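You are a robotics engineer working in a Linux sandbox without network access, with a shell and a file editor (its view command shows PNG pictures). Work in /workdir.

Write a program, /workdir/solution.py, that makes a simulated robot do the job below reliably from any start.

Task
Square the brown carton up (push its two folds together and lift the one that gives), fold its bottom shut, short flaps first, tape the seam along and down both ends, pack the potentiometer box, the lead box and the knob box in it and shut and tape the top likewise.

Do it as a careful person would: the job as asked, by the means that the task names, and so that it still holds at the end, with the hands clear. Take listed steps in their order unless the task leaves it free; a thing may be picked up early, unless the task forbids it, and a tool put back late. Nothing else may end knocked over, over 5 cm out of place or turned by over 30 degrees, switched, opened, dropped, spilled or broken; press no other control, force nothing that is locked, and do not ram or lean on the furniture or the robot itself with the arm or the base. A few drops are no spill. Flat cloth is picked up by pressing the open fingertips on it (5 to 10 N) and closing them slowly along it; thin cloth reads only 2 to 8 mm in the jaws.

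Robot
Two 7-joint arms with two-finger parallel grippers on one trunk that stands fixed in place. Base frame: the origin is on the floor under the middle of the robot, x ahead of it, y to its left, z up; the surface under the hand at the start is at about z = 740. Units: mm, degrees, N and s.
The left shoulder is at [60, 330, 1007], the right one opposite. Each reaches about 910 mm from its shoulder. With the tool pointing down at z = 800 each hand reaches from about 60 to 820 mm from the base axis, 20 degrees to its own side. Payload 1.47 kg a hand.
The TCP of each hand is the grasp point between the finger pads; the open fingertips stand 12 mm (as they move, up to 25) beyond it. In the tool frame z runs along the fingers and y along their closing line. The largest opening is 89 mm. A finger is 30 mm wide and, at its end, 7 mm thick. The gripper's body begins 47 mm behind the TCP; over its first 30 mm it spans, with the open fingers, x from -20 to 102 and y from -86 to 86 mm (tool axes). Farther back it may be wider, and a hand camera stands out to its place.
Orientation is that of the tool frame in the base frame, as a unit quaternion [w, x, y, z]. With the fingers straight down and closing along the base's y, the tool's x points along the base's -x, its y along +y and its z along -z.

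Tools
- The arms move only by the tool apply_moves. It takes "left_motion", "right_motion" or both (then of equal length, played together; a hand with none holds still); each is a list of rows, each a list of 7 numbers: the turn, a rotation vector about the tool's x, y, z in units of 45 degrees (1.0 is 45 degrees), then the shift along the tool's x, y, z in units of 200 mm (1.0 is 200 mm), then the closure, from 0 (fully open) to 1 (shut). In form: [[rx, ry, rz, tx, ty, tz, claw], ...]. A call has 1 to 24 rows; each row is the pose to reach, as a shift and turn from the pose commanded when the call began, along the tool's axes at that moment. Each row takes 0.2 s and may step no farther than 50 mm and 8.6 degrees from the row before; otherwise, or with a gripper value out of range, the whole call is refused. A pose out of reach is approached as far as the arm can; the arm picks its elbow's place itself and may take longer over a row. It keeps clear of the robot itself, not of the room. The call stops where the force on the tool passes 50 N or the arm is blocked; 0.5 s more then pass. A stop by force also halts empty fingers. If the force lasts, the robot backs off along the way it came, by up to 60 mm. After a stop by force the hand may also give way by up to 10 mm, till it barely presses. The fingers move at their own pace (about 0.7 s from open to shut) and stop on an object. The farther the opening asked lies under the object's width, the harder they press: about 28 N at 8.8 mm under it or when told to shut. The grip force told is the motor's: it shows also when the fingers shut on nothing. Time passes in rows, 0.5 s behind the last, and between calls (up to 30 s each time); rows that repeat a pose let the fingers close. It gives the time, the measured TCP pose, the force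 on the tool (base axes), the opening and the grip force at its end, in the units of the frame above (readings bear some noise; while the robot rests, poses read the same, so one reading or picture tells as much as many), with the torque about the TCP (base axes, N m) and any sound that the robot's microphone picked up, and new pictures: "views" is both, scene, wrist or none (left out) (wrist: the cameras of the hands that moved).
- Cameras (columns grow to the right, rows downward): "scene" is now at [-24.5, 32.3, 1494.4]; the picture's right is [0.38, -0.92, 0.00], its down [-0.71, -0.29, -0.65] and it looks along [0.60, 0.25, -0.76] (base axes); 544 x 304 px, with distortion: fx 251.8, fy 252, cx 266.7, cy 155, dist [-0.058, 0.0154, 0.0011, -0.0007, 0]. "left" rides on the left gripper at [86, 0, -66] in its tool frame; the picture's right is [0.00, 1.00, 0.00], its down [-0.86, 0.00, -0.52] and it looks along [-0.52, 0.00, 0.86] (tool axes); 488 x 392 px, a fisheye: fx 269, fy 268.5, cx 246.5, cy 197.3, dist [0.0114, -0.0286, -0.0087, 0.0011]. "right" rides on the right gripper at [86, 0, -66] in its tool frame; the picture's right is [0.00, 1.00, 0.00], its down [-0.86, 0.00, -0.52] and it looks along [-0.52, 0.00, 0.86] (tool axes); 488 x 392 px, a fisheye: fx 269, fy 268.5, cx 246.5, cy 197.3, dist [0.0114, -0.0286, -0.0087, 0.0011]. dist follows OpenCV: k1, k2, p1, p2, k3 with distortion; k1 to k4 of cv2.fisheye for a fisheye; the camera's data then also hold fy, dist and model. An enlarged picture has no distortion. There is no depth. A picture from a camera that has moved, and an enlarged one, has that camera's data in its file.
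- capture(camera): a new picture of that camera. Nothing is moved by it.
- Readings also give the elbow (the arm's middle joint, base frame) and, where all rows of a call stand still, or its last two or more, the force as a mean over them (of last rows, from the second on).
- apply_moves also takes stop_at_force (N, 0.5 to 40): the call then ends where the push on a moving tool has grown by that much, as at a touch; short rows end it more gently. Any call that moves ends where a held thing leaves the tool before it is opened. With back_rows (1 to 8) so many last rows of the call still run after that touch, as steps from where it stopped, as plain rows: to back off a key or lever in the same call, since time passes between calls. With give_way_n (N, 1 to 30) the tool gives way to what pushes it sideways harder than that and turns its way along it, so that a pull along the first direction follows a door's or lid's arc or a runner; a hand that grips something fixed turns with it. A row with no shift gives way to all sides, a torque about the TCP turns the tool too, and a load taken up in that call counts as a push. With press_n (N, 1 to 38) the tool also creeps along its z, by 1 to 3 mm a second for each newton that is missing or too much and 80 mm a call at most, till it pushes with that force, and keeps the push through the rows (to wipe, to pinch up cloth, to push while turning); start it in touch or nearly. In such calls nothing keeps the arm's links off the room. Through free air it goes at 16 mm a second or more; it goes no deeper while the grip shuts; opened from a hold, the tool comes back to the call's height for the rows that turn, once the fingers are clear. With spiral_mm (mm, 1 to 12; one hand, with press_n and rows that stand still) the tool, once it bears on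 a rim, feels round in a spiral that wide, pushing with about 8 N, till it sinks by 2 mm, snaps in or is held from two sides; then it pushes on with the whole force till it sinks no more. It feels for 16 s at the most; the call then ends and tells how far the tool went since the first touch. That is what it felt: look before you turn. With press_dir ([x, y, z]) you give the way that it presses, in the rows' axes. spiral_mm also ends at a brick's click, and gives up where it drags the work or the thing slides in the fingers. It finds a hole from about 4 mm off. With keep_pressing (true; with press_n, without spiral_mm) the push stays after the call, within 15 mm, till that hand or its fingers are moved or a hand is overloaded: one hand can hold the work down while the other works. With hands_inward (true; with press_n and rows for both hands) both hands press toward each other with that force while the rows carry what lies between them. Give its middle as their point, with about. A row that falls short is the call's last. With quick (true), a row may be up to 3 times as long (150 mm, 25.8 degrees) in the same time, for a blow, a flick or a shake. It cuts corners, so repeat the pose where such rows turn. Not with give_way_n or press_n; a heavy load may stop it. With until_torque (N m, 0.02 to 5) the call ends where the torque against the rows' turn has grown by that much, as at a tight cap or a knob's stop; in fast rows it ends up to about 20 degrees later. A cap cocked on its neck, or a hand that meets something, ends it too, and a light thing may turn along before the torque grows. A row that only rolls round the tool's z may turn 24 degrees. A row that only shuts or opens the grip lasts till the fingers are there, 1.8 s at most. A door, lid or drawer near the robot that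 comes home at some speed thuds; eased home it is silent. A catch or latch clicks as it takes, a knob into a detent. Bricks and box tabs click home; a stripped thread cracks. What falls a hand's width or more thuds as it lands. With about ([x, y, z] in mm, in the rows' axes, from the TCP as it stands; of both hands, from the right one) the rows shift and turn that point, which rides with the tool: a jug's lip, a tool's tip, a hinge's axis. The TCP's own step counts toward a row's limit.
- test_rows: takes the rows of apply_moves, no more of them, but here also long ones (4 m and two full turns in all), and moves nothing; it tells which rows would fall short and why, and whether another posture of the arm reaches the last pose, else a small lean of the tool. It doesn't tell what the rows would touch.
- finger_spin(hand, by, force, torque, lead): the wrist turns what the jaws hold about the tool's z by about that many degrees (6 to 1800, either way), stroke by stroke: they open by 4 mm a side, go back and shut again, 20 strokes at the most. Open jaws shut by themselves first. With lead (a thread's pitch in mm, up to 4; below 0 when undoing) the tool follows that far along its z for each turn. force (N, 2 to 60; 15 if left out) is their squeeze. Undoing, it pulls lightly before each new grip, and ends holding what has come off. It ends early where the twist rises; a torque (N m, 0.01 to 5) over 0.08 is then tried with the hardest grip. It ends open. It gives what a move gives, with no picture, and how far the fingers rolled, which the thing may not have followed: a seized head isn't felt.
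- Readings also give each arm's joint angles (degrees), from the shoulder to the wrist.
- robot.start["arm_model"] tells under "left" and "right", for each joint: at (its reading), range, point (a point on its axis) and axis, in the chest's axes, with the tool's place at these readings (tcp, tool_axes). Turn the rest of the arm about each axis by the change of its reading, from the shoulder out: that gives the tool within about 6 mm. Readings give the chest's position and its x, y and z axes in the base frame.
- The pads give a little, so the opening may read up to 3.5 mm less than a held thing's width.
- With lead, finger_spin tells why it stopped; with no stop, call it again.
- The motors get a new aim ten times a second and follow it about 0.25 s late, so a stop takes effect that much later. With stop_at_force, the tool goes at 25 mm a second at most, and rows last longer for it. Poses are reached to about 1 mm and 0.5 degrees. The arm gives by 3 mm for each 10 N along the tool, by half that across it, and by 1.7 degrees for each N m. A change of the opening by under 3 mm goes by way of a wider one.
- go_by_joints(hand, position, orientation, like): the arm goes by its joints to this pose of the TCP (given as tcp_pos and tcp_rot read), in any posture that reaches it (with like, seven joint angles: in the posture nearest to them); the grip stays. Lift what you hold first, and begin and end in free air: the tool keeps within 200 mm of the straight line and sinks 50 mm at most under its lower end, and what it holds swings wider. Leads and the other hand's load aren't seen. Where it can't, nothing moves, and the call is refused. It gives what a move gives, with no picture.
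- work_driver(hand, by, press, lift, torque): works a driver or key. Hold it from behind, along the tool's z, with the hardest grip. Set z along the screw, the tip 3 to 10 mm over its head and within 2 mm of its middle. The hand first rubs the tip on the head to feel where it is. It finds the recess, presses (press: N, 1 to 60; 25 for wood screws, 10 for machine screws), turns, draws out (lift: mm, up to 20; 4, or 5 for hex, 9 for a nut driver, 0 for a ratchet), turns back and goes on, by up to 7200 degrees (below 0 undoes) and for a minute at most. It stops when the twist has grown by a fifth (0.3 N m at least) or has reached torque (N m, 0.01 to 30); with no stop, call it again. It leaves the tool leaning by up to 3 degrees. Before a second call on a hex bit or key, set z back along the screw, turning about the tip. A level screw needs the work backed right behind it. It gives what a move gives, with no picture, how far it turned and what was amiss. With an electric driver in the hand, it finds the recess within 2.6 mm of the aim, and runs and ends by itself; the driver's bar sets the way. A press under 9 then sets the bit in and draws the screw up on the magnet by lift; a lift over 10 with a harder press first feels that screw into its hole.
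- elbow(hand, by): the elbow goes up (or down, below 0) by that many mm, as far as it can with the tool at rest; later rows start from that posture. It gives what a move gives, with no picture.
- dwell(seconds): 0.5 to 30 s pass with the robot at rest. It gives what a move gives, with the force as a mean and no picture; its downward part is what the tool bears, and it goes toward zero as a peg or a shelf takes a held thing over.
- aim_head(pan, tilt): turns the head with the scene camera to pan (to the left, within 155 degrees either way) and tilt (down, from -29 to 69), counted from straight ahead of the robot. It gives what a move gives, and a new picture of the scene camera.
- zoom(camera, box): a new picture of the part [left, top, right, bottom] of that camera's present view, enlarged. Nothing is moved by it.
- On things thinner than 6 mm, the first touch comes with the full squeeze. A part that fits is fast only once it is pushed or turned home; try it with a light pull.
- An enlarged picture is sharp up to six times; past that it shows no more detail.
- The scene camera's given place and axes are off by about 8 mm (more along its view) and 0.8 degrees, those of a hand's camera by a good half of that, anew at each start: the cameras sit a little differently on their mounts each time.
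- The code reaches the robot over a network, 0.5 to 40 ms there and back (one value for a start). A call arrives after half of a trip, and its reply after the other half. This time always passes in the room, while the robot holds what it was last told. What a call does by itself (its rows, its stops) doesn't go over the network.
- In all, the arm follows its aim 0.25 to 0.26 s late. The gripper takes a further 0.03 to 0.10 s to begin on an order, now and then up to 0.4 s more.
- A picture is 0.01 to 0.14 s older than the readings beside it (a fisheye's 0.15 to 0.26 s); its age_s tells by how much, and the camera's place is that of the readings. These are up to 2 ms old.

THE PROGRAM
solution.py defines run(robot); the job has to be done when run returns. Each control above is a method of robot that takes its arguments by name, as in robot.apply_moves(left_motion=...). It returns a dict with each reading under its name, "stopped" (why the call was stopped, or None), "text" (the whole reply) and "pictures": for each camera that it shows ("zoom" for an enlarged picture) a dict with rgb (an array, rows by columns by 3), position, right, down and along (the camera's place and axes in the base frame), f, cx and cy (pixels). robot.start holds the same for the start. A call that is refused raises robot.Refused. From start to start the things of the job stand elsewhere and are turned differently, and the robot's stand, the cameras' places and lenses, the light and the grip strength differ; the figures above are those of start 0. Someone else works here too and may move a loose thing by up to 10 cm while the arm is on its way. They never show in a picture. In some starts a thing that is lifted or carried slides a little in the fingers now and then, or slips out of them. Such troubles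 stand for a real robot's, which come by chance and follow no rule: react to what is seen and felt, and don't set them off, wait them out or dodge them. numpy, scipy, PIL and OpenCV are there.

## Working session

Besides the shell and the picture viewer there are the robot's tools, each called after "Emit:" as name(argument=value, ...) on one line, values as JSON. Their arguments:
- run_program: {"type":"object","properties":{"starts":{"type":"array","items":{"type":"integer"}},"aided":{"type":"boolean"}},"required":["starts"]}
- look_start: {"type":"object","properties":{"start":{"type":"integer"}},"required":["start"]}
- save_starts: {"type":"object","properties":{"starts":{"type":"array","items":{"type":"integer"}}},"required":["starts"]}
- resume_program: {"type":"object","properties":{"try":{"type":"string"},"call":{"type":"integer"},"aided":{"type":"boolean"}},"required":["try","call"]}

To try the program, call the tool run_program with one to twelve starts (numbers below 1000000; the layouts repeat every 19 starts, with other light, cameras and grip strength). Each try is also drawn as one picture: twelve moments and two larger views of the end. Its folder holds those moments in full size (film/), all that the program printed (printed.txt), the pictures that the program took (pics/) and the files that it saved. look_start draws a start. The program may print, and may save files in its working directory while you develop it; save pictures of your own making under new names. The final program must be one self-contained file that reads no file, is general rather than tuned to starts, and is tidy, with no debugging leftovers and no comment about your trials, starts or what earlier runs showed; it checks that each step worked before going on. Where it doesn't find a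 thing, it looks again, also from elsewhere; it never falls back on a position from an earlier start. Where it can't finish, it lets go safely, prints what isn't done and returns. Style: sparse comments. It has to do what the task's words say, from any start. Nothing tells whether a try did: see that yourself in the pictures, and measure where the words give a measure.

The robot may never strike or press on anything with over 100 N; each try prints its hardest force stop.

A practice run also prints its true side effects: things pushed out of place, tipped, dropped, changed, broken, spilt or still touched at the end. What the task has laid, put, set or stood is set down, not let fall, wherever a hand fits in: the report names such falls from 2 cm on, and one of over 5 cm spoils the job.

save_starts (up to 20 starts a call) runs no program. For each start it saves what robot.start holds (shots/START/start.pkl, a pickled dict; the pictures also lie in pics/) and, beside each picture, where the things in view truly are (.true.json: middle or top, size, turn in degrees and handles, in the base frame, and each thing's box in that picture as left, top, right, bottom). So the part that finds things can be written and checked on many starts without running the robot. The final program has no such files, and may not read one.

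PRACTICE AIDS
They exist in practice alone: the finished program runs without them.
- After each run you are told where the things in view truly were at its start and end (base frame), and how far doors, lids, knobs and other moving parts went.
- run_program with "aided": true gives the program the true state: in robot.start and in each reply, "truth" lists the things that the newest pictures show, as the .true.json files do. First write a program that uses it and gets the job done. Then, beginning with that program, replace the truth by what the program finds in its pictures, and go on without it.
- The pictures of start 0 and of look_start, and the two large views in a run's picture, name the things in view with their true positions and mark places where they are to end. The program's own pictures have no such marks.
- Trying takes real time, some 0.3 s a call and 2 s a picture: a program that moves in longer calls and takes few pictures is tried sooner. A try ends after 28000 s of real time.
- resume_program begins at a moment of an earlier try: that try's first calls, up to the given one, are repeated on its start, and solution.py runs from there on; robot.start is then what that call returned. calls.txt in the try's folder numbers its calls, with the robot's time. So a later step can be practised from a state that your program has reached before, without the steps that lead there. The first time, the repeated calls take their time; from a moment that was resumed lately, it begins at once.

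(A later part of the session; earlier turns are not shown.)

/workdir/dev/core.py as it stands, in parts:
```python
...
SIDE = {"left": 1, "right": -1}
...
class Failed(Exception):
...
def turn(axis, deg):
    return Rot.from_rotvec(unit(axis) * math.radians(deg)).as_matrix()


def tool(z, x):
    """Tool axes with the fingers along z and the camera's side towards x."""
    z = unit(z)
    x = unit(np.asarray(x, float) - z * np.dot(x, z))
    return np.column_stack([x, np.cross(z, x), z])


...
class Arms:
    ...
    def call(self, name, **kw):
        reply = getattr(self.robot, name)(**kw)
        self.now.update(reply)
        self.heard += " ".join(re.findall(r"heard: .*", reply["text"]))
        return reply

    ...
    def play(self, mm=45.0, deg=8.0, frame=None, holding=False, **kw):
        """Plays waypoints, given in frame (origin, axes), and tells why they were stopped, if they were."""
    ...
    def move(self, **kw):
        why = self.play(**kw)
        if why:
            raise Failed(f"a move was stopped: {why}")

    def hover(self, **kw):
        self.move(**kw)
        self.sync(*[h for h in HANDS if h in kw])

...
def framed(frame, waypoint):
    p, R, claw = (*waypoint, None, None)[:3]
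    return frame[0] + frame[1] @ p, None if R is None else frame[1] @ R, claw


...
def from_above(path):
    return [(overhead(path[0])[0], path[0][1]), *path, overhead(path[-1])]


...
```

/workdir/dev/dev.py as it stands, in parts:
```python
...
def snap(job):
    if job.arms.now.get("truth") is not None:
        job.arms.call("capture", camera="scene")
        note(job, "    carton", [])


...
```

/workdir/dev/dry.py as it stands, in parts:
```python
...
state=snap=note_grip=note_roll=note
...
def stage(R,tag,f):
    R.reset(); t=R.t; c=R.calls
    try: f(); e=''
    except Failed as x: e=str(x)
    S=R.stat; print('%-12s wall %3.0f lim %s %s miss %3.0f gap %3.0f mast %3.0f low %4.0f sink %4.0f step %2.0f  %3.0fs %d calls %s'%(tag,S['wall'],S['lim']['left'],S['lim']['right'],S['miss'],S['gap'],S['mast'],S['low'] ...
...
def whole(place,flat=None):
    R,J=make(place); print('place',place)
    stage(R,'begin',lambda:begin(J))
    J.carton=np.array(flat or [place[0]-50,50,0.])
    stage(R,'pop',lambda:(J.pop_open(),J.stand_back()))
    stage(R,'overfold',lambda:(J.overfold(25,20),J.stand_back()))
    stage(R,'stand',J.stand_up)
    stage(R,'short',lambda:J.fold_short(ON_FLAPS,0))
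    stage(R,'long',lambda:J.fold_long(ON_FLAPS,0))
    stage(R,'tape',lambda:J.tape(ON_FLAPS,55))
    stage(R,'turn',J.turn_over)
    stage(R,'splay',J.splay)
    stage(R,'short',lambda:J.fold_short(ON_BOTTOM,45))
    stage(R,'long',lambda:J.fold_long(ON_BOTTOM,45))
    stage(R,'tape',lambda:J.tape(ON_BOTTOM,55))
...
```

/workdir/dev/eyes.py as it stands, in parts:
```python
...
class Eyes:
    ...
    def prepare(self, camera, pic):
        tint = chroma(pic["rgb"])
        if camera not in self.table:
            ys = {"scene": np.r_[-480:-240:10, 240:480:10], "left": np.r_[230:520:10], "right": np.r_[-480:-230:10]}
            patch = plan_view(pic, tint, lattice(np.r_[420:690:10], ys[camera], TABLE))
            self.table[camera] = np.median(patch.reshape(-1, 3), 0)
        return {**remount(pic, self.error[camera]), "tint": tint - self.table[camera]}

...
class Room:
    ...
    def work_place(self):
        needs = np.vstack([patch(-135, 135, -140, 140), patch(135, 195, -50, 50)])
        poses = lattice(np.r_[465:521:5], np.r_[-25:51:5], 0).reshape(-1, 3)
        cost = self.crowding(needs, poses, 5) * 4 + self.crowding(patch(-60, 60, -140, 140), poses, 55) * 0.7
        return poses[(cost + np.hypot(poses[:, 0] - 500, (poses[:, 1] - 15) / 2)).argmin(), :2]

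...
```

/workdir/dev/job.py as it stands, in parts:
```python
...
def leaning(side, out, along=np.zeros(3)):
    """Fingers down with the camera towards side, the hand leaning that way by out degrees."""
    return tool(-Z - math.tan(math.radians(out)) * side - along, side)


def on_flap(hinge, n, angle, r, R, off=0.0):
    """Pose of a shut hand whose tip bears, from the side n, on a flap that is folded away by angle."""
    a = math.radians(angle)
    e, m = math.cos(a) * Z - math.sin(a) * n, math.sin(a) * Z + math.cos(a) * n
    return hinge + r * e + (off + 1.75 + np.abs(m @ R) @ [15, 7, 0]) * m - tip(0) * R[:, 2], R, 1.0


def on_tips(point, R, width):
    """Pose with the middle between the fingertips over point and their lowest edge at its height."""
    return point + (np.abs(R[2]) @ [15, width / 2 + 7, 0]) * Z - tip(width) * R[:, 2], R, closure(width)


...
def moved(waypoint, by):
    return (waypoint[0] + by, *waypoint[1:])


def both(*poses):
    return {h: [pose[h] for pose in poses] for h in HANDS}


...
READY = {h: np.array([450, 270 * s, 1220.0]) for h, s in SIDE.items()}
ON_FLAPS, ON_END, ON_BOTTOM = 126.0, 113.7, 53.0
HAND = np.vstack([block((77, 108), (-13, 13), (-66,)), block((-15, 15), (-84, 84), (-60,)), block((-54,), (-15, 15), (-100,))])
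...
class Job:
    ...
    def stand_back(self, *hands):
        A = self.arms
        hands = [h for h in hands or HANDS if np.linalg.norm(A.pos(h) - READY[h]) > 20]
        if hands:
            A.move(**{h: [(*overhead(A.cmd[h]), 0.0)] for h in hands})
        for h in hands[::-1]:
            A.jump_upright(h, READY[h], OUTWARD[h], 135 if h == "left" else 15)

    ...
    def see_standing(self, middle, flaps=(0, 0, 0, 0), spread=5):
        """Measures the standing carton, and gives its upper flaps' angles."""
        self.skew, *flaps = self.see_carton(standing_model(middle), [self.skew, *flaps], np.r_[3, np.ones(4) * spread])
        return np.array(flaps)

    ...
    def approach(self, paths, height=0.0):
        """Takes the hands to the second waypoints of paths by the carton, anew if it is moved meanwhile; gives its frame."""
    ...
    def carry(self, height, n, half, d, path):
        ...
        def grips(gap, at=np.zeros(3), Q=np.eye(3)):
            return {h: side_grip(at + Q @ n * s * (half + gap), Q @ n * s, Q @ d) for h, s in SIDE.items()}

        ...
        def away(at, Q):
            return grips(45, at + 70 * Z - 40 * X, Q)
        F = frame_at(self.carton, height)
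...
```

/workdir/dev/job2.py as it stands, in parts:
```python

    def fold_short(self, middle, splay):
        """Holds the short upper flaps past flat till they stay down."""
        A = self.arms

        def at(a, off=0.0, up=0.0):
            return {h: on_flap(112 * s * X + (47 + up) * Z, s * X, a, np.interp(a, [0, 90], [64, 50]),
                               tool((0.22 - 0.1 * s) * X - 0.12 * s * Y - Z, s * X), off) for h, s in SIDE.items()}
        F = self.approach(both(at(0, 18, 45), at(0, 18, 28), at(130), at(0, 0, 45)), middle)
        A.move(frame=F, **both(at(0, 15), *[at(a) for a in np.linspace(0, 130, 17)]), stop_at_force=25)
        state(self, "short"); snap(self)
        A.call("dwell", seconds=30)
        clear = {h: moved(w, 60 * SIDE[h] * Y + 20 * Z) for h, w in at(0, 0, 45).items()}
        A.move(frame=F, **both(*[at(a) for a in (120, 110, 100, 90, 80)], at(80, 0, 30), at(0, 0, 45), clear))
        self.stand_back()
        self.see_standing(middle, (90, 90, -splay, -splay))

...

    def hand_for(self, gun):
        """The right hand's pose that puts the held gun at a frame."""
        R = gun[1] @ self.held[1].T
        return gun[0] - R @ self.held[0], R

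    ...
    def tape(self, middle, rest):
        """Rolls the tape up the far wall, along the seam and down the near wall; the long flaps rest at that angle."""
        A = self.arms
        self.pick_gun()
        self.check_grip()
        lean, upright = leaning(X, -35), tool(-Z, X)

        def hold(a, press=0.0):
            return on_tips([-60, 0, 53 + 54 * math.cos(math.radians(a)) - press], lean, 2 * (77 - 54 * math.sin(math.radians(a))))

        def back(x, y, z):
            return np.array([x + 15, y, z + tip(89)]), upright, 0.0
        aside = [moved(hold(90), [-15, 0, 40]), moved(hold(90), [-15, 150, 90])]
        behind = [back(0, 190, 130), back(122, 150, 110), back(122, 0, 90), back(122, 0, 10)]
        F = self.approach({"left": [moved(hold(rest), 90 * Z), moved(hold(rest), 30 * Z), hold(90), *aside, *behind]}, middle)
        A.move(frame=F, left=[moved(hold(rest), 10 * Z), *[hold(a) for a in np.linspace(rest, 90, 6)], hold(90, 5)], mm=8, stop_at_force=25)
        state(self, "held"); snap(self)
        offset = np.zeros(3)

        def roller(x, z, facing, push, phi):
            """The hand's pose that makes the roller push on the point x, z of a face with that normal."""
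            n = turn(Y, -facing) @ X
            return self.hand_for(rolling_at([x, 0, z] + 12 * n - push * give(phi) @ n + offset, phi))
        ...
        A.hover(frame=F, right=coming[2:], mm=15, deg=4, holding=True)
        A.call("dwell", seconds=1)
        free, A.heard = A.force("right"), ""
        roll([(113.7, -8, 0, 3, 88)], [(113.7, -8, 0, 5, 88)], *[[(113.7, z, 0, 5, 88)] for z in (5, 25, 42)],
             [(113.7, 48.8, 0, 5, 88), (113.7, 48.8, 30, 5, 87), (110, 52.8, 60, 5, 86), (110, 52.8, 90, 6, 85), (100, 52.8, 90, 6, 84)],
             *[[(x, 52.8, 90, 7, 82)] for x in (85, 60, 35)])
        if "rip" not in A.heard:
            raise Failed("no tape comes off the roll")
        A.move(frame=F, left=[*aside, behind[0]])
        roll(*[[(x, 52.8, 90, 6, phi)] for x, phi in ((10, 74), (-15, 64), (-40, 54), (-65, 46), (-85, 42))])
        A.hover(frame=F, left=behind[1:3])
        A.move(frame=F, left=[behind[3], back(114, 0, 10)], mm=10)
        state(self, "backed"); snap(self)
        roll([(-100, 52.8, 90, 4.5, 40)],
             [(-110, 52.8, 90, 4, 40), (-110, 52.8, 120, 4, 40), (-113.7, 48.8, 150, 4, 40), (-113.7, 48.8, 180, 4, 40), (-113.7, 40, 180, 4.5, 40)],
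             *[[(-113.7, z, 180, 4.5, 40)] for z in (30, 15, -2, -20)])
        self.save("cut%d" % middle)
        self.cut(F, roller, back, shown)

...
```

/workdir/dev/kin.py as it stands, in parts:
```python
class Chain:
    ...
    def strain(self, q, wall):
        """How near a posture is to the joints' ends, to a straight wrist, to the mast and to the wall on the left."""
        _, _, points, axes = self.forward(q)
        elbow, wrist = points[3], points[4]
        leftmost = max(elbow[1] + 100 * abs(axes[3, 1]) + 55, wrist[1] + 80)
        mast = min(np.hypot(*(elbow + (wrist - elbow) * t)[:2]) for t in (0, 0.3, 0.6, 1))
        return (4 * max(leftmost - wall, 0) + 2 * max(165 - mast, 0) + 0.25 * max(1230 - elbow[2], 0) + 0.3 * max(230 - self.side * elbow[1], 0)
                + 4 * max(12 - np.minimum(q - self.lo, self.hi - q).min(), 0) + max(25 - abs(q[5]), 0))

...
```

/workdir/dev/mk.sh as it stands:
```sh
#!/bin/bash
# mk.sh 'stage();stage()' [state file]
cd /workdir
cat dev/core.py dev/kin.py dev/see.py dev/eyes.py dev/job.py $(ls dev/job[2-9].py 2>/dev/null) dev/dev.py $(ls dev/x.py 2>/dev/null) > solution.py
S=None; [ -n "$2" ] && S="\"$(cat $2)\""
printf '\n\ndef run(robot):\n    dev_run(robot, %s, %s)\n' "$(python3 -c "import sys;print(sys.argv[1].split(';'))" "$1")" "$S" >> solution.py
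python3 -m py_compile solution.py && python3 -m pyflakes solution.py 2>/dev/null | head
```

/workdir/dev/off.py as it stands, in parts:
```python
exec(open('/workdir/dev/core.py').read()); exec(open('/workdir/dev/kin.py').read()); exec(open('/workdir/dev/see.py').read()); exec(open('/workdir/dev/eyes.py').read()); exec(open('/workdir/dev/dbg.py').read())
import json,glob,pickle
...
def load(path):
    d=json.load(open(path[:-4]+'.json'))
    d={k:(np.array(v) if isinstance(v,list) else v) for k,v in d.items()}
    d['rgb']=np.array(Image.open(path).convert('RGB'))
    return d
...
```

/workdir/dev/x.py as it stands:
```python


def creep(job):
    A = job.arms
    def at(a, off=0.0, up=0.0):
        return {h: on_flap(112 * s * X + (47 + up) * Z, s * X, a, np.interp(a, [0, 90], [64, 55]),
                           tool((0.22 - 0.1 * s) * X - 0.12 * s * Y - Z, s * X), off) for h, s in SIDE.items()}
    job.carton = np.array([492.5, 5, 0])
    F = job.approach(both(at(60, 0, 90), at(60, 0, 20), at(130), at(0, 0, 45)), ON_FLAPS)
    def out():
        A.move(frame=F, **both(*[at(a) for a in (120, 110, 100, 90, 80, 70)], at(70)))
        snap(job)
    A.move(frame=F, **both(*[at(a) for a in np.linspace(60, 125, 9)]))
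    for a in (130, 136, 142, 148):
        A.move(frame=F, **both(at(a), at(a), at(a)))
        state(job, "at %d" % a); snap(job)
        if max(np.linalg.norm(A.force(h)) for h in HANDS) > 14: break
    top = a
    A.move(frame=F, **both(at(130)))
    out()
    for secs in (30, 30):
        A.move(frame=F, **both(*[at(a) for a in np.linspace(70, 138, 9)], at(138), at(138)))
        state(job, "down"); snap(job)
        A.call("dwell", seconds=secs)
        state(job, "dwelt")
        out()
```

```bash
cd /workdir; python3 - <<'EOF'
s=open('dev/job2.py').read()
i=s.index('    def fold_short');j=s.index('    def hand_for')
s=s[:i]+'''    def fold_short(self, middle, splay, deepest):
        """Bends the short upper flaps in by deepest; they spring back to little over half of that."""
        A = self.arms

        def at(a, off=0.0, up=0.0):
            lean = np.interp(a, [110, 160], [0.1, 0.03])
            return {h: on_flap(112 * s * X + (47 + up) * Z, s * X, a, np.interp(a, [0, 90], [64, 53]),
                               tool((0.12 + lean - lean * s) * X - 0.12 * s * Y - Z, s * X), off) for h, s in SIDE.items()}
        clear = {h: moved(w, 60 * SIDE[h] * Y + 20 * Z) for h, w in at(0, 0, 45).items()}
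        F = self.approach(both(at(0, 18, 45), at(0, 18, 28), at(90), at(deepest), clear), middle)
        A.move(frame=F, **both(at(0, 15), *[at(a) for a in np.arange(0, 111, 10)]), stop_at_force=20)
        A.play(frame=F, **both(*[at(a) for a in np.linspace(112, deepest, 9)]), stop_at_force=10)
        state(self, "short"); snap(self)
        A.call("dwell", seconds=3)
        A.move(frame=F, **both(*[at(a) for a in np.linspace(deepest - 10, 0.5 * deepest, 7)], at(0.5 * deepest, 0, 30), at(0, 0, 45), clear))
        self.stand_back()
        self.see_standing(middle, (90, 90, -splay, -splay))

    def tuck(self, middle, splay):
        """Holds the short flaps down while the right long flap goes over them, since it would jam on their edges."""
        A = self.arms

        def hold(z):
            return on_tips([0, 36, z], leaning(Y, 6), 89)
        start = [long_flap(0, splay, up)["right"] for up in (140, 115, 0)]
        F = self.approach({"left": [hold(190), hold(140), hold(43)], "right": [*start, long_flap(90)["right"]]}, middle)
        A.move(frame=F, left=[hold(85), hold(43)], right=start[2:], mm=15, stop_at_force=20)
        state(self, "held"); snap(self)
        A.move(frame=F, right=[long_flap(a)["right"] for a in np.linspace(0, 90, 13)], stop_at_force=15)
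        state(self, "tucked"); snap(self)
        A.move(frame=F, left=[hold(70), hold(190)], mm=30)
        A.move(frame=F, right=[long_flap(a)["right"] for a in (80, 70, 60, 50, 40)] + start[:1])
        self.stand_back()
        self.see_standing(middle, (90, 90, -splay, 45), (1, 1, 5, 10))

    def fold_long(self, middle, splay):
        """Folds the long flaps from both sides at once, and gives the angle that they spring back to."""
        A = self.arms
        start = [long_flap(0, splay, up) for up in (140, 115, 0)]
        F = self.approach(both(*start, long_flap(90)), middle)
        A.move(frame=F, **both(start[2], *[long_flap(a) for a in np.linspace(0, 90, 13)]), stop_at_force=12)
        A.move(frame=F, **both(*[long_flap(92)] * 3))
        state(self, "long"); snap(self)
        A.move(frame=F, **both(*[long_flap(a) for a in (80, 70, 60, 50, 40)], long_flap(40, 0, 60)))
        self.stand_back()
        angle = self.see_standing(middle, (90, 90, 47, 47), (1, 1, 15, 15))[2:].min()
        if not 35 < angle < 95:
            raise Failed("the flaps aren't folded")
        return angle

'''+s[j:]
s=s.replace('''        lean, upright = leaning(X, -35), tool(-Z, X)

        def hold(a, press=0.0):
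            return on_tips([-60, 0, 53 + 54 * math.cos(math.radians(a)) - press], lean, 2 * (77 - 54 * math.sin(math.radians(a))))
''','''        lean, upright = turn(Z, PSI) @ leaning(X, -35), tool(-Z, X)

        def hold(a, press=0.0):
            point = [-60, 12 * math.sin(math.radians(PSI)), 53 + 56 * math.cos(math.radians(a)) - press]
            return on_tips(point, lean, min(2 * (77 - 56 * math.sin(math.radians(a))) / math.cos(math.radians(PSI)), 89))
''')
open('dev/job2.py','w').write(s)
s=open('dev/job.py').read()
s=s.replace('''def on_tips(''','''def long_flap(angle, splay=None, up=0.0):
    """Both hands on the long flaps; with splay, clear of flaps that stand out by that angle."""
    off = 0.0 if splay is None else 76 * math.sin(math.radians(splay)) + 18
    up += 0.0 if splay is None else 76 * math.cos(math.radians(splay)) - 86
    return {h: on_flap(77 * s * Y + (51 + up) * Z, s * Y, angle, np.interp(angle, [0, 60, 90], [68, 52, 46]), leaning(s * Y, 27), off)
            for h, s in SIDE.items()}


def on_tips(''')
s=s.replace('ON_FLAPS, ON_END','PSI = 25\nON_FLAPS, ON_END',1)
open('dev/job.py','w').write(s)
s=open('dev/job2.py').read()
s=s.replace('long_flap(40, 0, 60)','long_flap(40, up=60)').replace('(140, 115, 0)','(65, 42, 0)')
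open('dev/job2.py','w').write(s)
s=open('dev/dry.py').read()
s=s.replace("J.fold_short(ON_FLAPS,0)","J.fold_short(ON_FLAPS,0,160)").replace("lambda:J.fold_short(ON_BOTTOM,45))","lambda:J.fold_short(ON_BOTTOM,40,112))\n    stage(R,'tuck',lambda:J.tuck(ON_BOTTOM,40))").replace("J.fold_long(ON_BOTTOM,45)","J.fold_long(ON_BOTTOM,40)").replace(",55))",",47))")
open('dev/dry.py','w').write(s)
EOF
cd dev; python3 dry.py 3 '[(500,20)]' v 2>&1 | cut -c1-230 | tail -n +6
```

```text
stand        wall 464 lim 113 119 miss   1 gap 158 mast 154 low 1031 sink  911 step 29   77s 33 calls 
short        wall 438 lim 338 130 miss   1 gap  27 mast 263 low 1125 sink 1078 step 11   26s 10 calls 
      {'gap': 5} rows ['fold_long', 'stand_back'] l [ 500.   78. 1080.] [ 98.  29. -89.  90.  29.  89.  99.] r [ 500.  -38. 1080.] [ 57.  11. -27.  86.   5.  84. 120.]
long         wall 438 lim 338 754 miss   1 gap   5 mast 202 low 1165 sink 1080 step  7   21s 9 calls 
   cost 281 l [ 131.   65. -113.  113.   37.   71.   37.] ['tape', 'approach']
      {'mast': 72} jump from [ 135.   13. -137.   84.    9.  106.   90.] ['tape', 'approach'] l [ 432.   21. 1080.] [ 131.   65. -113.  113.   37.   71.   37.]
      {'mast': 67} rows ['tape', 'approach'] l [ 432.   21. 1008.] [ 133.   69. -107.  121.   42.   63.   38.]
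      {'mast': 64} rows ['tape'] l [428.  19. 942.] [135.  71. -99. 127.  48.  57.  39.]
tape         wall 438 lim 132 405 miss   1 gap  44 mast  64 low  876 sink  893 step 25  116s 51 calls 
      {'step': 31} rows ['carry', 'approach'] l [483. 145. 864.] [122.  18. -97. 147. 112.  26.  10.] r [ 483. -105.  863.] [ 130.  -15. -108.  156.   -4.  -21.  103.]
turn         wall 438 lim 432 112 miss   1 gap 158 mast 180 low  965 sink 1063 step 31   53s 22 calls 
splay        wall 438 lim 338 453 miss   0 gap  74 mast 219 low 1116 sink 1080 step 13   31s 9 calls 
short        wall 438 lim 338 125 miss   1 gap  21 mast 261 low 1081 sink 1080 step 11   26s 10 calls 
tuck         wall 438 lim 338 452 miss   0 gap  25 mast 282 low 1091 sink 1074 step  8   24s 10 calls 
      {'gap': 5} rows ['fold_long', 'stand_back'] l [ 500.   78. 1080.] [ 95.  18. -78.  91.  18.  85. 107.] r [ 500.  -38. 1080.] [ -0.  13.  39.  86.  -8.  84. 129.]
long         wall 458 lim 338 745 miss   1 gap   5 mast 241 low 1090 sink 1080 step 23   21s 9 calls 
   cost 274 l [ 134.   60. -112.  114.   32.   68.   41.] ['tape', 'approach']
      {'mast': 83} jump from [ 135.   13. -137.   84.    9.  106.   90.] ['tape', 'approach'] l [ 432.   21. 1080.] [ 134.   60. -112.  114.   32.   68.   41.]
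      {'mast': 72} rows ['tape', 'approach'] l [432.  21. 935.] [135.  65. -96. 128.  43.  52.  43.]
      {'mast': 66} rows ['tape'] l [428.  19. 869.] [133.  67. -87. 130.  49.  45.  44.]
tape         wall 438 lim 128 403 miss   1 gap  44 mast  66 low  876 sink  893 step 21  117s 51 calls 
```

```bash
cd /workdir; python3 - <<'EOF'
s=open('dev/job2.py').read()
s=s.replace('''hold(90), *aside, *behind]}, middle)''','''hold(90), *aside]}, middle)''')
s=s.replace('''        A.move(frame=F, left=[*aside, behind[0]])
''','''        A.move(frame=F, left=aside)
        self.stand_back("left")
''')
s=s.replace('''        A.hover(frame=F, left=behind[1:3])
''','''        A.prepare("left", from_above([framed(F, w) for w in behind]))
        A.hover(frame=F, left=behind[:3])
''')
s=s.replace('behind = [back(0, 190, 130), back(122, 150, 110),','behind = [back(60, 170, 150), back(122, 120, 110),')
s=s.replace('''for a in (80, 70, 60, 50, 40)], long_flap(40, up=60)))''','''for a in (80, 70, 60, 50, 40)], long_flap(0, 15, 65)))''')
open('dev/job2.py','w').write(s)
EOF
cd dev; for p in 0 15 25; do sed -i "s/^PSI = .*/PSI = $p/" job.py; echo PSI $p; python3 dry.py 3 '[(500,20)]' v 2>&1 | cut -c1-230 | grep -E "tape|^long"; done
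```

```text
PSI 0
long         wall 438 lim 338 760 miss   1 gap  39 mast 221 low 1165 sink 1080 step  9   21s 9 calls 
tape         wall 454 lim 103 405 miss   1 gap  43 mast 162 low  876 sink  893 step 21  122s 54 calls 
long         wall 537 lim 338 452 miss   1 gap  39 mast 241 low 1090 sink 1080 step 23   21s 9 calls 
tape         wall 454 lim 102 403 miss   1 gap  43 mast 152 low  876 sink  893 step 21  123s 54 calls 
PSI 15
long         wall 438 lim 338 760 miss   1 gap  39 mast 221 low 1165 sink 1080 step  9   21s 9 calls 
tape         wall 454 lim 103 405 miss   1 gap  43 mast 156 low  876 sink  893 step 21  122s 54 calls 
long         wall 537 lim 338 452 miss   1 gap  39 mast 241 low 1090 sink 1080 step 23   21s 9 calls 
tape         wall 454 lim 103 403 miss   1 gap  43 mast 142 low  876 sink  893 step 21  123s 54 calls 
PSI 25
long         wall 438 lim 338 760 miss   1 gap  39 mast 221 low 1165 sink 1080 step  9   21s 9 calls 
tape         wall 454 lim 103 405 miss   1 gap  44 mast 153 low  876 sink  893 step 21  122s 54 calls 
long         wall 537 lim 338 452 miss   1 gap  39 mast 241 low 1090 sink 1080 step 23   21s 9 calls 
tape         wall 454 lim 101 403 miss   1 gap  44 mast 143 low  876 sink  893 step 21  123s 54 calls 
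```

```bash
cd /workdir; python3 - <<'EOF'
s=open('dev/job2.py').read()
s=s.replace('both(*start, long_flap(90)), middle)','both(*start, long_flap(90), long_flap(0, 15, 65)), middle)')
s=s.replace('turn(Z, PSI) @ leaning(X, -35)','leaning(X, -35)')
s=s.replace('''            point = [-60, 12 * math.sin(math.radians(PSI)), 53 + 56 * math.cos(math.radians(a)) - press]
            return on_tips(point, lean, min(2 * (77 - 56 * math.sin(math.radians(a))) / math.cos(math.radians(PSI)), 89))
''','''            return on_tips([-60, 0, 53 + 54 * math.cos(math.radians(a)) - press], lean, min(154 - 108 * math.sin(math.radians(a)), 89))
''')
open('dev/job2.py','w').write(s)
s=open('dev/job.py').read()
s=s.replace('PSI = 25\n','')
open('dev/job.py','w').write(s)
s=open('dev/kin.py').read()
s=s.replace('''+ max(25 - abs(q[5]), 0))''','''+ max(25 - abs(q[5]), 0) + 3 * max(14 - q[1], 0) * (self.side > 0))''')
open('dev/kin.py','w').write(s)
EOF
cd dev; python3 dry.py 3 '[(500,20),(465,-25),(520,50),(465,50),(520,-25)]' v 2>&1 | cut -c1-230 | awk '/^ /{print;next} {if ($3>468||$8>3||$10<10||$12<135||$1=="place") print}'
```

```text
place (500, 20)
      {'wall': 472} jump from [-45. -20.  63.  93.  18.  95. 109.] [] l [ 420.   90. 1150.] [ 135.   20. -117.   93.   18.   95.  109.]
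begin        wall 472 lim 705 736 miss   0 gap 200 mast 243 low 1249 sink 1003 step  0   13s 5 calls 
      {'step': 31} rows ['carry', 'approach'] l [483. 145. 864.] [122.  18. -97. 147. 112.  26.  10.] r [ 483. -105.  863.] [ 130.  -15. -108.  156.   -4.  -21.  103.]
place (465, -25)
      {'wall': 472} jump from [-45. -20.  63.  93.  18.  95. 109.] [] l [ 420.   90. 1150.] [ 135.   20. -117.   93.   18.   95.  109.]
begin        wall 472 lim 705 736 miss   0 gap 200 mast 243 low 1249 sink 1003 step  0   13s 5 calls 
   cost 133 l [ 130.   65. -149.  149.   69.   81.   44.] ['stand_up', 'tip_over', 'carry', 'approach']
      {'mast': 126} rows ['carry', 'approach'] l [408. 207. 829.] [ 126.   51. -103.  167.  120.   58.   13.] r [ 408. -113.  829.] [-42. -22.  82. 155. 133.  23.   1.]
stand        wall 438 lim 101 421 miss   2 gap 158 mast 126 low 1024 sink 1080 step 26   77s 33 calls 
   cost 114 l [ 155.   45. -116.  123.   22.   52.   32.] ['tape', 'approach']
      {'mast': 124} jump from [ 135.   13. -137.   84.    9.  106.   90.] ['tape', 'approach'] l [ 395.  -25. 1080.] [ 155.   45. -116.  123.   22.   52.   32.]
      {'mast': 123} rows ['tape', 'approach'] l [ 395.  -25. 1008.] [ 154.   45. -108.  131.   26.   41.   34.]
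      {'mast': 121} rows ['tape'] l [392. -25. 942.] [150.  44. -98. 137.  29.  31.  36.]
   cost 94 r [-10. -13.   2. 117.  45.  78.  67.] ['tape']
      {'mast': 118} rows ['tape'] l [ 377.  125. 1037.] [ 173.   55. -137.  151.   24.   44.   18.]
      {'miss': 24} rows ['tape', 'cut'] r [173. -17. 977.] [ 47. -82.  77. 180.  89.  20. 107.]
tape         wall 438 lim 101 401 miss  24 gap  43 mast 118 low  876 sink  893 step 21  122s 54 calls 
   cost 75 l [ 140.   54. -134.  140.   74.   61.   58.] ['turn_over', 'tip_over', 'carry', 'approach']
   cost 122 l [ 155.   45. -116.  123.   22.   52.   32.] ['tape', 'approach']
      {'mast': 124} jump from [ 135.   13. -137.   84.    9.  106.   90.] ['tape', 'approach'] l [ 395.  -25. 1080.] [ 155.   45. -116.  123.   22.   52.   32.]
      {'mast': 123} rows ['tape', 'approach'] l [395. -25. 935.] [149.  44. -96. 137.  29.  30.  36.]
      {'mast': 120} rows ['tape'] l [392. -25. 869.] [141.  43. -83. 140.  33.  20.  37.]
   cost 76 r [  0. -13.  -7. 118.  43.  76.  68.] ['tape']
      {'mast': 118} rows ['tape'] l [377. 125. 964.] [ 174.   51. -129.  160.   30.   31.   20.]
tape         wall 443 lim 101 403 miss   1 gap  43 mast 118 low  876 sink  893 step 21  122s 54 calls 
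place (520, 50)
      {'wall': 472} jump from [-45. -20.  63.  93.  18.  95. 109.] [] l [ 420.   90. 1150.] [ 135.   20. -117.   93.   18.   95.  109.]
begin        wall 472 lim 705 736 miss   0 gap 200 mast 243 low 1249 sink 1003 step  0   13s 5 calls 
   cost 271 r [ 30.  -7. -16. 110.  25.  71.  97.] ['stand_up', 'straighten', 'carry', 'approach']
      {'wall': 554} rows ['straighten', 'carry'] l [420. 143. 898.] [ 47. -21. -23. 159.   2.  16. 159.] r [620. -43. 898.] [23. 47. -8. 60. 28. 87. 55.]
      {'wall': 594} rows ['straighten', 'carry'] l [347. 174. 958.] [ 37. -49. -13. 166.  -4.  37. 166.] r [612. -74. 958.] [21. 42. -9. 60. 27. 93. 55.]
stand        wall 594 lim 707 113 miss   1 gap 158 mast 162 low  970 sink 1052 step 26   77s 33 calls 
      {'gap': 6} rows ['fold_short'] l [577.  53. 926.] [ 52.  20. -28. 103.  16.  51.  17.] r [454.  47. 930.] [  46.    6.   -1.  122.  -14.   36. -123.]
      {'gap': 2} rows ['fold_short'] l [596.  53. 893.] [ 50.  26. -27. 101.  20.  48.  14.] r [437.  47. 894.] [  45.    9.    1.  122.   -4.   37. -130.]
short        wall 438 lim 338 741 miss   0 gap   2 mast 238 low 1120 sink 1080 step 13   26s 10 calls 
      {'step': 33} rows ['carry', 'approach'] l [513. 175. 876.] [114.  14. -96. 144. 103.  26.  11.] r [513. -75. 876.] [ 160.  -12. -139.  147.  -26.  -18.  127.]
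place (465, 50)
      {'wall': 472} jump from [-45. -20.  63.  93.  18.  95. 109.] [] l [ 420.   90. 1150.] [ 135.   20. -117.   93.   18.   95.  109.]
begin        wall 472 lim 705 736 miss   0 gap 200 mast 243 low 1249 sink 1003 step  0   13s 5 calls 
   cost 134 l [ 130.   65. -149.  149.   69.   81.   44.] ['stand_up', 'tip_over', 'carry', 'approach']
      {'mast': 126} rows ['carry', 'approach'] l [408. 207. 829.] [ 126.   51. -103.  167.  120.   58.   13.] r [ 408. -113.  829.] [138.  20. -99. 154. 134.  22.  -1.]
stand        wall 445 lim 104 109 miss   1 gap 158 mast 126 low 1024 sink  900 step 26   77s 33 calls 
      {'gap': 14} rows ['fold_short'] l [522.  53. 926.] [ 69.  12. -41. 115.  14.  47.  21.] r [399.  47. 930.] [  28.   -0.   23.  129.  -16.   36. -117.]
      {'gap': 7} rows ['fold_short'] l [541.  53. 893.] [ 65.  18. -39. 113.  20.  44.  16.] r [382.  47. 894.] [  27.    3.   23.  130.   -8.   36. -123.]
short        wall 438 lim 338 740 miss   1 gap   7 mast 205 low 1120 sink 1080 step  9   26s 10 calls 
   cost 84 l [ 131.   55. -140.  143.   73.   71.   47.] ['turn_over', 'tip_over', 'carry', 'approach']
      {'step': 45} rows ['carry', 'approach'] l [448. 175. 864.] [ 129.   39. -107.  157.  111.   45.   17.] r [448. -75. 864.] [ 134.  -10. -103.  160.    2.  -24.  107.]
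      {'miss': 3} rows ['tape', 'roll'] r [ 310.   46. 1020.] [ 174.   60. -121.  153.   99.   42.   67.]
      {'miss': 21, 'mast': 135} rows ['tape', 'roll'] r [ 270.   40. 1001.] [ 174.   98. -110.  161.  112.   60.   80.]
      {'miss': 93} rows ['tape', 'roll'] r [298.  -3. 981.] [ 174.  117. -101.  167.  115.   66.   94.]
tape         wall 455 lim 101 101 miss  93 gap  42 mast 135 low  876 sink  893 step 21  123s 54 calls 
place (520, -25)
      {'wall': 472} jump from [-45. -20.  63.  93.  18.  95. 109.] [] l [ 420.   90. 1150.] [ 135.   20. -117.   93.   18.   95.  109.]
begin        wall 472 lim 705 736 miss   0 gap 200 mast 243 low 1249 sink 1003 step  0   13s 5 calls 
      {'wall': 519, 'miss': 3} rows ['straighten', 'carry'] l [420.  68. 898.] [ 59. -12. -25. 152.  -4.  13. 174.] r [ 620. -118.  898.] [ 6. 42. 10. 70. 15. 83. 54.]
      {'wall': 555, 'miss': 6} rows ['straighten', 'carry'] l [347.  99. 958.] [ 41. -37.  -4. 161.   0.  30. 174.] r [ 612. -149.  958.] [ 3. 37. 10. 68. 15. 91. 53.]
stand        wall 555 lim 701 419 miss   6 gap 158 mast 169 low  970 sink 1040 step 26   77s 33 calls 
   cost 118 l [ 64.  25. -60.  78.  21.  89.   6.] ['tape']
      {'miss': 5} rows ['tape'] l [654. -22. 967.] [ 36.  64. -35.  20.  31.  99.  25.]
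      {'miss': 75} rows ['tape'] l [650.   9. 840.] [ 26.  85. -34.  -2.  35. 104.  33.]
tape         wall 440 lim 401 406 miss  75 gap  43 mast 159 low  876 sink  893 step 24  122s 54 calls 
      {'step': 30} rows ['tip_over', 'carry'] l [530.  76. 818.] [ 31.  67. -40.  58.  65. 121. 100.] r [ 530. -126.  818.] [  5.  58.   3.  64.  32. 106. 107.]
```

```bash
cd /workdir; cat > /tmp/a.py <<'EOF'
import json,glob
for s in range(19):
    T={}
    for f in glob.glob('/workdir/shots/%d/pics/*.true.json'%s):
        t=json.load(open(f)); t=t.get('things',t) if isinstance(t,dict) else t
        for x in t: T[x['name']]=x
    g=lambda n:('%4.0f %4.0f %4.0f'%(*T[n]['centre'][:2],T[n].get('yaw',0))) if n in T else ' '*14
    print('%2d'%s,*[g(n)+' |' for n in ('brown carton','carton leaflet','red tape gun','potentiometer box','lead box','knob box')], T['carton leaflet'].get('size') if s==0 else '')
EOF
python3 /tmp/a.py
```

```text
 0  515   99  -76 |  835   -7  -97 |  521 -255   25 |  518  340  -14 |  495  498   79 |  719  398 -140 | [420.0, 193.0, 265.0]
 1                |                |  547 -374   10 |  474  269  -62 |  701  204  -17 |  679  357  -95 | 
 2  488  153  -86 |                |                |  382  337  104 |  595  304   -1 |  603  405   16 | 
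 3  418   37  -90 |  797  -38  -90 |  447 -374   10 |  280  212   80 |  473  255   47 |  639  287 -114 | 
 4  427  153  -94 |  817  -50  -98 |  509 -178   -2 |  356  445 -150 |  499  401   47 |  619  473 -107 | 
 5                |  841  -24  -85 |  487 -413   10 |  399  385  -99 |  393  209   16 |  561  241  -44 | 
 6  475    9  -77 |                |                |  450  393   82 |  447  210   81 |  641  286   20 | 
 7  387   84  -53 |  762  -34 -106 |                |  322  373   36 |  499  290  115 |  621  297  -51 | 
 8  392   52  -72 |  816   -5  -81 |  505 -340   -9 |  388  383   42 |  534  306  -93 |  662  289 -143 | 
 9  593    0  -87 |                |  591 -337   24 |  491  197  -95 |  598  328  -76 |  718  244 -130 | 
10  618   37  -90 |                |  647 -374   10 |  498  227  -33 |  629  357 -179 |  728  223 -123 | 
11                |  808  -40  -99 |  571 -369    0 |  377  364  142 |  531  295  -89 |  639  256  141 | 
12  571  145  -91 |  878   49  -97 |  537 -296   36 |  525  340  -23 |  640  471   -4 |  768  386  -93 | 
13  524   53 -126 |  795  -32  -96 |  429 -372   22 |  292  242   92 |  411  292  129 |  561  295  147 | 
14  382  128  -98 |  779  100  -99 |                |  325  390  173 |  537  288 -113 |  616  444  120 | 
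15  442  -21 -106 |  825  -30  -78 |  527 -421   20 |  440  246  152 |  659  374  166 |  675  253   17 | 
16  554  -17  -75 |                |                |  438  361  174 |  489  243  -81 |  660  322  -27 | 
17  468   87  -90 |  847   13  -90 |  497 -324   10 |  353  400  176 |  492  354  102 |  649  271   50 | 
18  576   62  -87 |                |                |  616  397   94 |  715  262   34 |  782  390 -137 | 
```

```bash
cd /workdir; python3 - <<'EOF'
s=open('dev/job.py').read()
s=s.replace('return grips(45, at + 70 * Z - 40 * X, Q)','return grips(40, at + 45 * Z - 45 * Q @ d, Q)')
open('dev/job.py','w').write(s)
s=open('dev/kin.py').read()
s=s.replace('3 * max(14 - q[1], 0)','6 * max(16 - q[1], 0)')
open('dev/kin.py','w').write(s)
s=open('dev/eyes.py').read()
s=s.replace('np.r_[465:521:5], np.r_[-25:51:5]','np.r_[480:521:5], np.r_[0:36:5]')
open('dev/eyes.py','w').write(s)
EOF
cd dev; cat > /tmp/dr.sh <<'EOF'
cd /workdir/dev; python3 dry.py 3 "$1" v 2>&1 | cut -c1-210 | grep -v "472" | awk '/^ /{print;next} {if ($3>468||$8>3||$10<10||$12<135||$1=="place"||NF>22) print}'
EOF
(bash /tmp/dr.sh '[(480,0),(480,35),(500,15)]' > /tmp/o1 &  bash /tmp/dr.sh '[(520,0),(520,35),(500,30)]' > /tmp/o2; wait; cat /tmp/o1 /tmp/o2)
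```

```text
place (480, 0)
   cost 76 l [ 132.   60. -148.  148.   69.   77.   45.] ['stand_up', 'tip_over', 'carry', 'approach']
   cost 81 l [ 155.   45. -118.  126.   23.   50.   28.] ['tape', 'approach']
      {'mast': 134} rows ['tape'] l [ 392.  150. 1037.] [ 171.   55. -140.  152.   25.   43.   13.]
tape         wall 438 lim 104 401 miss   1 gap  43 mast 134 low  876 sink  893 step 21  122s 54 calls 
   cost 101 l [ 155.   45. -118.  126.   23.   50.   28.] ['tape', 'approach']
      {'mast': 130} rows ['tape'] l [407.   0. 869.] [139.  40. -84. 143.  33.  16.  33.]
      {'miss': 14} rows ['tape', 'cut'] r [223.   4. 928.] [ 75. -19.  11. 180.  38. -38. 119.]
tape         wall 438 lim 103 401 miss  14 gap  43 mast 130 low  876 sink  893 step 21  123s 54 calls 
place (480, 35)
   cost 76 l [ 132.   60. -148.  148.   69.   77.   45.] ['stand_up', 'tip_over', 'carry', 'approach']
      {'gap': 12} rows ['fold_short'] l [537.  38. 926.] [ 67.  16. -39. 110.  17.  49.  20.] r [414.  32. 930.] [  27.   -1.   21.  130.  -15.   35. -120.]
      {'gap': 6} rows ['fold_short'] l [556.  38. 893.] [ 63.  22. -37. 108.  22.  46.  15.] r [397.  32. 894.] [  27.    3.   21.  130.   -7.   35. -126.]
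short        wall 438 lim 338 738 miss   1 gap   6 mast 216 low 1120 sink 1080 step 10   26s 10 calls 
      {'step': 33} rows ['carry', 'approach'] l [473. 160. 876.] [ 125.   34. -104.  152.  108.   40.   19.] r [473. -90. 876.] [123. -13. -95. 157.   4. -20. 100.]
      {'step': 38} rows ['carry', 'approach'] l [463. 160. 864.] [ 128.   29. -104.  153.  111.   35.   14.] r [463. -90. 864.] [ 131.  -12. -104.  159.   -0.  -23.  104.]
   cost 80 l [ 155.   50. -123.  130.   29.   51.   20.] ['tape', 'approach']
place (500, 15)
      {'step': 31} rows ['carry', 'approach'] l [483. 140. 864.] [122.  19. -96. 147. 112.  25.  10.] r [ 483. -110.  864.] [ 128.  -15. -106.  157.   -5.  -21.  103.]
place (520, 0)
      {'step': 33} rows ['tip_over', 'carry'] l [520. 101. 871.] [ 32.  60. -43.  64.  62. 124.  98.] r [ 520. -101.  871.] [  5.  52.   8.  68.  31. 107. 112.]
      {'step': 34} rows ['tip_over', 'carry'] l [530. 101. 818.] [ 31.  67. -43.  60.  65. 122.  97.] r [ 530. -101.  818.] [ 13.  59.  -6.  62.  39. 108. 106.]
place (520, 35)
      {'gap': 13} rows ['fold_short'] l [596.  38. 893.] [ 40.  25. -14.  99.  12.  48.  21.] r [437.  32. 894.] [  35.    8.    9.  124.   -6.   36. -131.]
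      {'step': 33} rows ['tip_over', 'carry'] l [520. 136. 871.] [ 31.  59. -44.  66.  59. 125.  94.] r [520. -66. 871.] [ 27.  57. -28.  63.  55. 117. 105.]
place (500, 30)
      {'step': 33} rows ['carry', 'approach'] l [483. 155. 864.] [118.  36. -97. 150. 112.  42.  17.] r [483. -95. 863.] [ 135.  -14. -110.  156.   -2.  -21.  103.]
```

```bash
cd /workdir; rm dev/x.py; dev/mk.sh 'see_standing(ON_FLAPS);fold_short(ON_FLAPS,0,160);fold_long(ON_FLAPS,0);tape(ON_FLAPS,47)' runs/044_start3/state_end.txt
```

```text
(no output)
```

Emit:
resume_program(try="044_start3", call=130, aided=true)

```text
start 3: the program ran to its end; ended at 335 s after 77 calls; force stops 0; side effects: tape gun is still touched; carton right is still touched; picture: runs/047_start3/film.png
truly, at the start (base frame, mm): brown carton middle [418.0, 37.0, 742.0], turned -90.0 degrees; potentiometer box middle [280.0, 212.0, 760.0], turned 80.0 degrees; brown carton inside top [373.0, 37.0, 818.0], turned -90.0 degrees; lead box middle [473.0, 255.0, 760.0], turned 47.0 degrees; knob box middle [639.0, 287.0, 760.0], turned -114.0 degrees; brown carton left top flap middle [503.0, 73.0, 748.0], turned to 0.0 degrees (shut 90.0, open 0.0); brown carton front top flap middle [507.0, 37.0, 742.0], turned to 0.0 degrees (shut 90.0, open 0.0); brown carton left wall middle [418.0, 73.0, 748.0], turned to 2.0 degrees (shut 90.0, open 0.0); brown carton back top flap middle [507.0, -113.0, 751.0], turned to 0.0 degrees (shut 90.0, open 0.0); brown carton back wall middle [418.0, -112.0, 751.0], turned to 178.0 degrees (shut 90.0, open 0.0); brown carton left bottom flap middle [333.0, 73.0, 748.0], turned to 0.0 degrees (shut 90.0, open 0.0); brown carton front bottom flap middle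 [329.0, 37.0, 742.0], turned to 0.0 degrees (shut 90.0, open 0.0); brown carton back bottom flap middle [329.0, -112.0, 751.0], turned to 0.0 degrees (shut 90.0, open 0.0); carton leaflet middle [797.0, -38.0, 873.0], turned -90.0 degrees; red tape gun middle [447.0, -374.0, 769.0], turned 10.0 degrees
truly, at the end (base frame, mm): brown carton middle [493.0, -72.0, 867.0], turned 0.0 degrees; potentiometer box middle [278.0, 224.0, 760.0], turned 82.0 degrees; brown carton inside top [493.0, 5.0, 911.0], turned 0.0 degrees; lead box middle [473.0, 258.0, 760.0], turned 46.0 degrees; knob box middle [639.0, 287.0, 760.0], turned -114.0 degrees; brown carton right wall middle [607.0, 5.0, 867.0], turned to 88.6 degrees (shut 90.0, open 0.0); brown carton right bottom flap middle [569.0, 6.0, 909.0], turned to 96.5 degrees (shut 90.0, open 0.0); red tape gun middle [299.0, 10.0, 997.0], turned -1.0 degrees; brown carton back bottom flap middle [497.0, 44.0, 917.0], turned to 89.9 degrees (shut 90.0, open 0.0); brown carton front bottom flap middle [493.0, -34.0, 917.0], turned to 90.1 degrees (shut 90.0, open 0.0); brown carton back wall middle [497.0, 82.0, 867.0], turned to 91.4 degrees (shut 90.0, open 0.0); carton leaflet middle [797.0, -38.0, 873.0], turned -90.0 degrees; brown carton back top flap middle [497.0, 82.0, 778.0], turned to 0.4 degrees (shut 90.0, open 0.0); brown carton front top flap middle [493.0, -71.0, 778.0], turned to 0.6 degrees (shut 90.0, open 0.0); brown carton left bottom flap middle [421.0, 4.0, 913.0], turned to 89.8 degrees (shut 90.0, open 0.0); brown carton left wall middle [383.0, 5.0, 866.0], turned to 88.6 degrees (shut 90.0, open 0.0)
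truly, parts that move: brown carton left top flap turns from 90 (shut) to 0 (open) degrees: 0 at the start, 0 to 0 on the way, -0 at the end; brown carton front top flap turns from 90 (shut) to 0 (open) degrees: 0 at the start, -0.4 to 1 on the way, 0.6 at the end; brown carton left wall turns from 90 (shut) to 0 (open) degrees: 2 at the start, 2 to 88.9 on the way, 88.6 at the end; brown carton back top flap turns from 90 (shut) to 0 (open) degrees: 0 at the start, 0 to 1.3 on the way, 0.4 at the end; brown carton back wall turns from 90 (shut) to 0 (open) degrees: 178 at the start, 91.1 to 178 on the way, 91.4 at the end; brown carton left bottom flap turns from 90 (shut) to 0 (open) degrees: 0 at the start, -0.1 to 147.8 on the way, 89.8 at the end; brown carton front bottom flap turns from 90 (shut) to 0 (open) degrees: 0 at the start, 0 to 90.1 on the way, 90.1 at the end; brown carton back bottom flap turns from 90 (shut) to 0 (open) degrees: 0 at the start, 0 to 90 on the way, 89.9 at the end
ll 158 t=245
tape gun [447.6, -371.7, 10.2] [0.60]
unmoved? right 0.34 [-0.3, -0.1, 0.3] [0.34]
  gripped t=254 l e[0, 0, 0] F[0.6, -0.1, -0.1] w89 r e[0, -2, 2] F[0.2, -0.5, 2.1] w22
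in hand [ 3.8 -3.1 -4.6] 0.26 centre err [-3.8  0.6  0.8] handle [-97.6 -16.1  30.8]
unmoved? scene 0.26 [0.1, 1.0, 0.4] [0.26]
  held t=272 l e[1, -3, 8] F[1.1, -0.3, 10.2] w47 r e[0, 0, 0] F[0.6, 0.8, -3.1] w22
    carton [] true [494.   4. 866.] front [491. -73.] yaw -1.0 bbf=86 btf=0 bw=91 fbf=85 ftf=1 lbf=90 lw=89 rbf=97 rw=89 [0.26]
    roll 114 -8 felt 2.3 off [-1.1  0. ] F [2 0 1] L [0 0 8] 
    roll 114 -8 felt 4.6 off [-1.7  0. ] F [ 5 -1  0] L [-1  0  8] 
    roll 114 5 felt 4.1 off [-3.  0.] F [ 4  0 -1] L [-2  1  9] rip
    roll 114 25 felt 5.3 off [-2.6  0. ] F [ 5 -1 -1] L [-1 -1  8] rip
    roll 114 42 felt 5.2 off [-2.2  0. ] F [ 5 -1  0] L [-3 -1  8] rip
    roll 100 53 felt 1.4 off [-2.2 -1.4] F [0 0 1] L [0 0 6] 
    roll 85 53 felt 2.6 off [-2.2 -2.7] F [1 0 3] L [1 0 4] 
    roll 60 53 felt 7.1 off [-2.2 -2.7] F [1 0 7] L [ 1 -1  4] rip
    roll 35 53 felt 8.2 off [-2.2 -2.3] F [1 0 8] L [0 0 4] rip
    roll 10 53 felt 6.1 off [-2.2 -2.3] F [2 0 6] L [0 0 1] rip, rip
    roll -15 53 felt 6.9 off [-2.2 -1.8] F [ 0 -1  7] L [0 0 0] rip
    roll -40 53 felt 6.0 off [-2.2 -1.8] F [0 0 6] L [0 1 0] rip, rip
    roll -65 53 felt 6.4 off [-2.2 -1.4] F [0 0 6] L [0 0 1] rip
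    roll -85 53 felt 7.8 off [-2.2  0.3] F [1 0 8] L [0 0 0] rip
  backed t=326 l e[-1, 1, -1] F[1.3, -0.5, 0.3] w89 r e[1, 0, 1] F[0.4, -0.6, 3.7] w22
    carton [] true [493.    5.5 866. ] front [490. -71.] yaw -1.0 bbf=90 btf=0 bw=91 fbf=90 ftf=1 lbf=90 rbf=96 rw=89 [0.26]
    roll -100 53 felt 4.2 off [-2.2  0. ] F [ 1 -1  4] L [0 0 0] rip
    roll -114 40 felt 1.4 off [0.3 0. ] F [-1  0  0] L [1 0 1] 
    roll -114 30 felt 3.0 off [1.5 0. ] F [-3  0  1] L [3 0 0] 
    roll -114 15 felt 2.3 off [3.3 0. ] F [-2 -1  1] L [3 0 0] 
    roll -114 -2 felt 4.4 off [3.3 0. ] F [-4  1  1] L [5 0 0] rip
FAILED ['File "solution.py", line 1107, in tape', 'File "solution.py", line 1081, in roll', 'File "solution.py", line 165, in move', 'File "solution.py", line 151, in play'] <run_path>.Failed: right hand out of reach, approached as far as the arm can: row 1 (row 1: the arm would meet the robot's body; short by 4.0 mm and 0.0 degrees)
  failed t=335 l e[1, 2, -1] F[4.5, -0.4, 0.4] w89 r e[0, 0, 0] F[-5.7, 0.7, -4.0] w22
[36.2 40.9 -9.3 72.3  7.  67.3 24.8] [ 34.  -57.1  51.  169.9  55.7   5.3 108.5]
```

```bash
cd /workdir; head -14 runs/047_start3/printed.txt | cut -c1-220; ls runs/047_start3 | tr '\n' ' '
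```

```text
== see_standingON_FLAPS: call 130 t=188
carton [498.5, 3.6, -0.1, -3.1, -1.1, 3.6, 0.5, 1.9] true [497.5   4.5 866. ] front [493. -72.] yaw 0.0 bw=93 fbf=0 lbf=-0 lw=87 [0.82]
== fold_shortON_FLAPS0160: call 131 t=188
unmoved? scene 0.36 [0.4, 0.4, -0.0] [0.36]
  short t=207 l e[-3, -1, 2] F[-3.0, 0.3, 2.5] w0 r e[2, 2, 0] F[2.1, -0.3, 0.3] w0
    carton [] true [489.    4.5 866. ] front [487. -72.] yaw 0.0 btf=1 bw=92 fbf=0 ftf=0 lbf=148 lw=88 rbf=166 rw=88 [0.36]
carton [492.7, 4.2, -0.2, -2.5, 89.1, 90.1, 0.6, 1.7] true [492.   5. 866.] front [489. -72.] yaw 0.0 bw=92 fbf=0 lbf=86 lw=88 rbf=97 [0.60]
== fold_longON_FLAPS0: call 146 t=223
unmoved? scene 0.45 [0.1, 0.2, -0.0] [0.45]
  long t=237 l e[4, -3, 4] F[0.2, -2.4, 7.3] w0 r e[0, 5, 6] F[0.8, 0.7, 8.4] w0
    carton [] true [493.5   4.  866. ] front [490. -73.] yaw -1.0 bbf=84 btf=0 bw=91 fbf=81 ftf=1 lbf=89 lw=89 rbf=97 rw=89 [0.45]
carton [494.6, 4.3, -1.6, -1.1, 90.0, 90.0, 45.8, 41.6] true [494.    4.5 866. ] front [491. -72.] yaw -1.0 bbf=43 bw=91 fbf=42 lbf=87 lw=89 rbf=97 [0.61]
== tapeON_FLAPS47: call 158 t=245
tape gun [447.6, -371.7, 10.2] [0.60]
calls.txt film film.png fit_131.png fit_135.png fit_144.png fit_146.png fit_150.png fit_158.png fit_159.png fit_163.png fit_173.png grip_0265.png pics printed.txt solution.py state_fold_longON_FLAPS0.txt state_fold_shortON_FLAPS0160.txt state_see_standingON_FLAPS.txt state_tapeON_FLAPS47.txt 
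```

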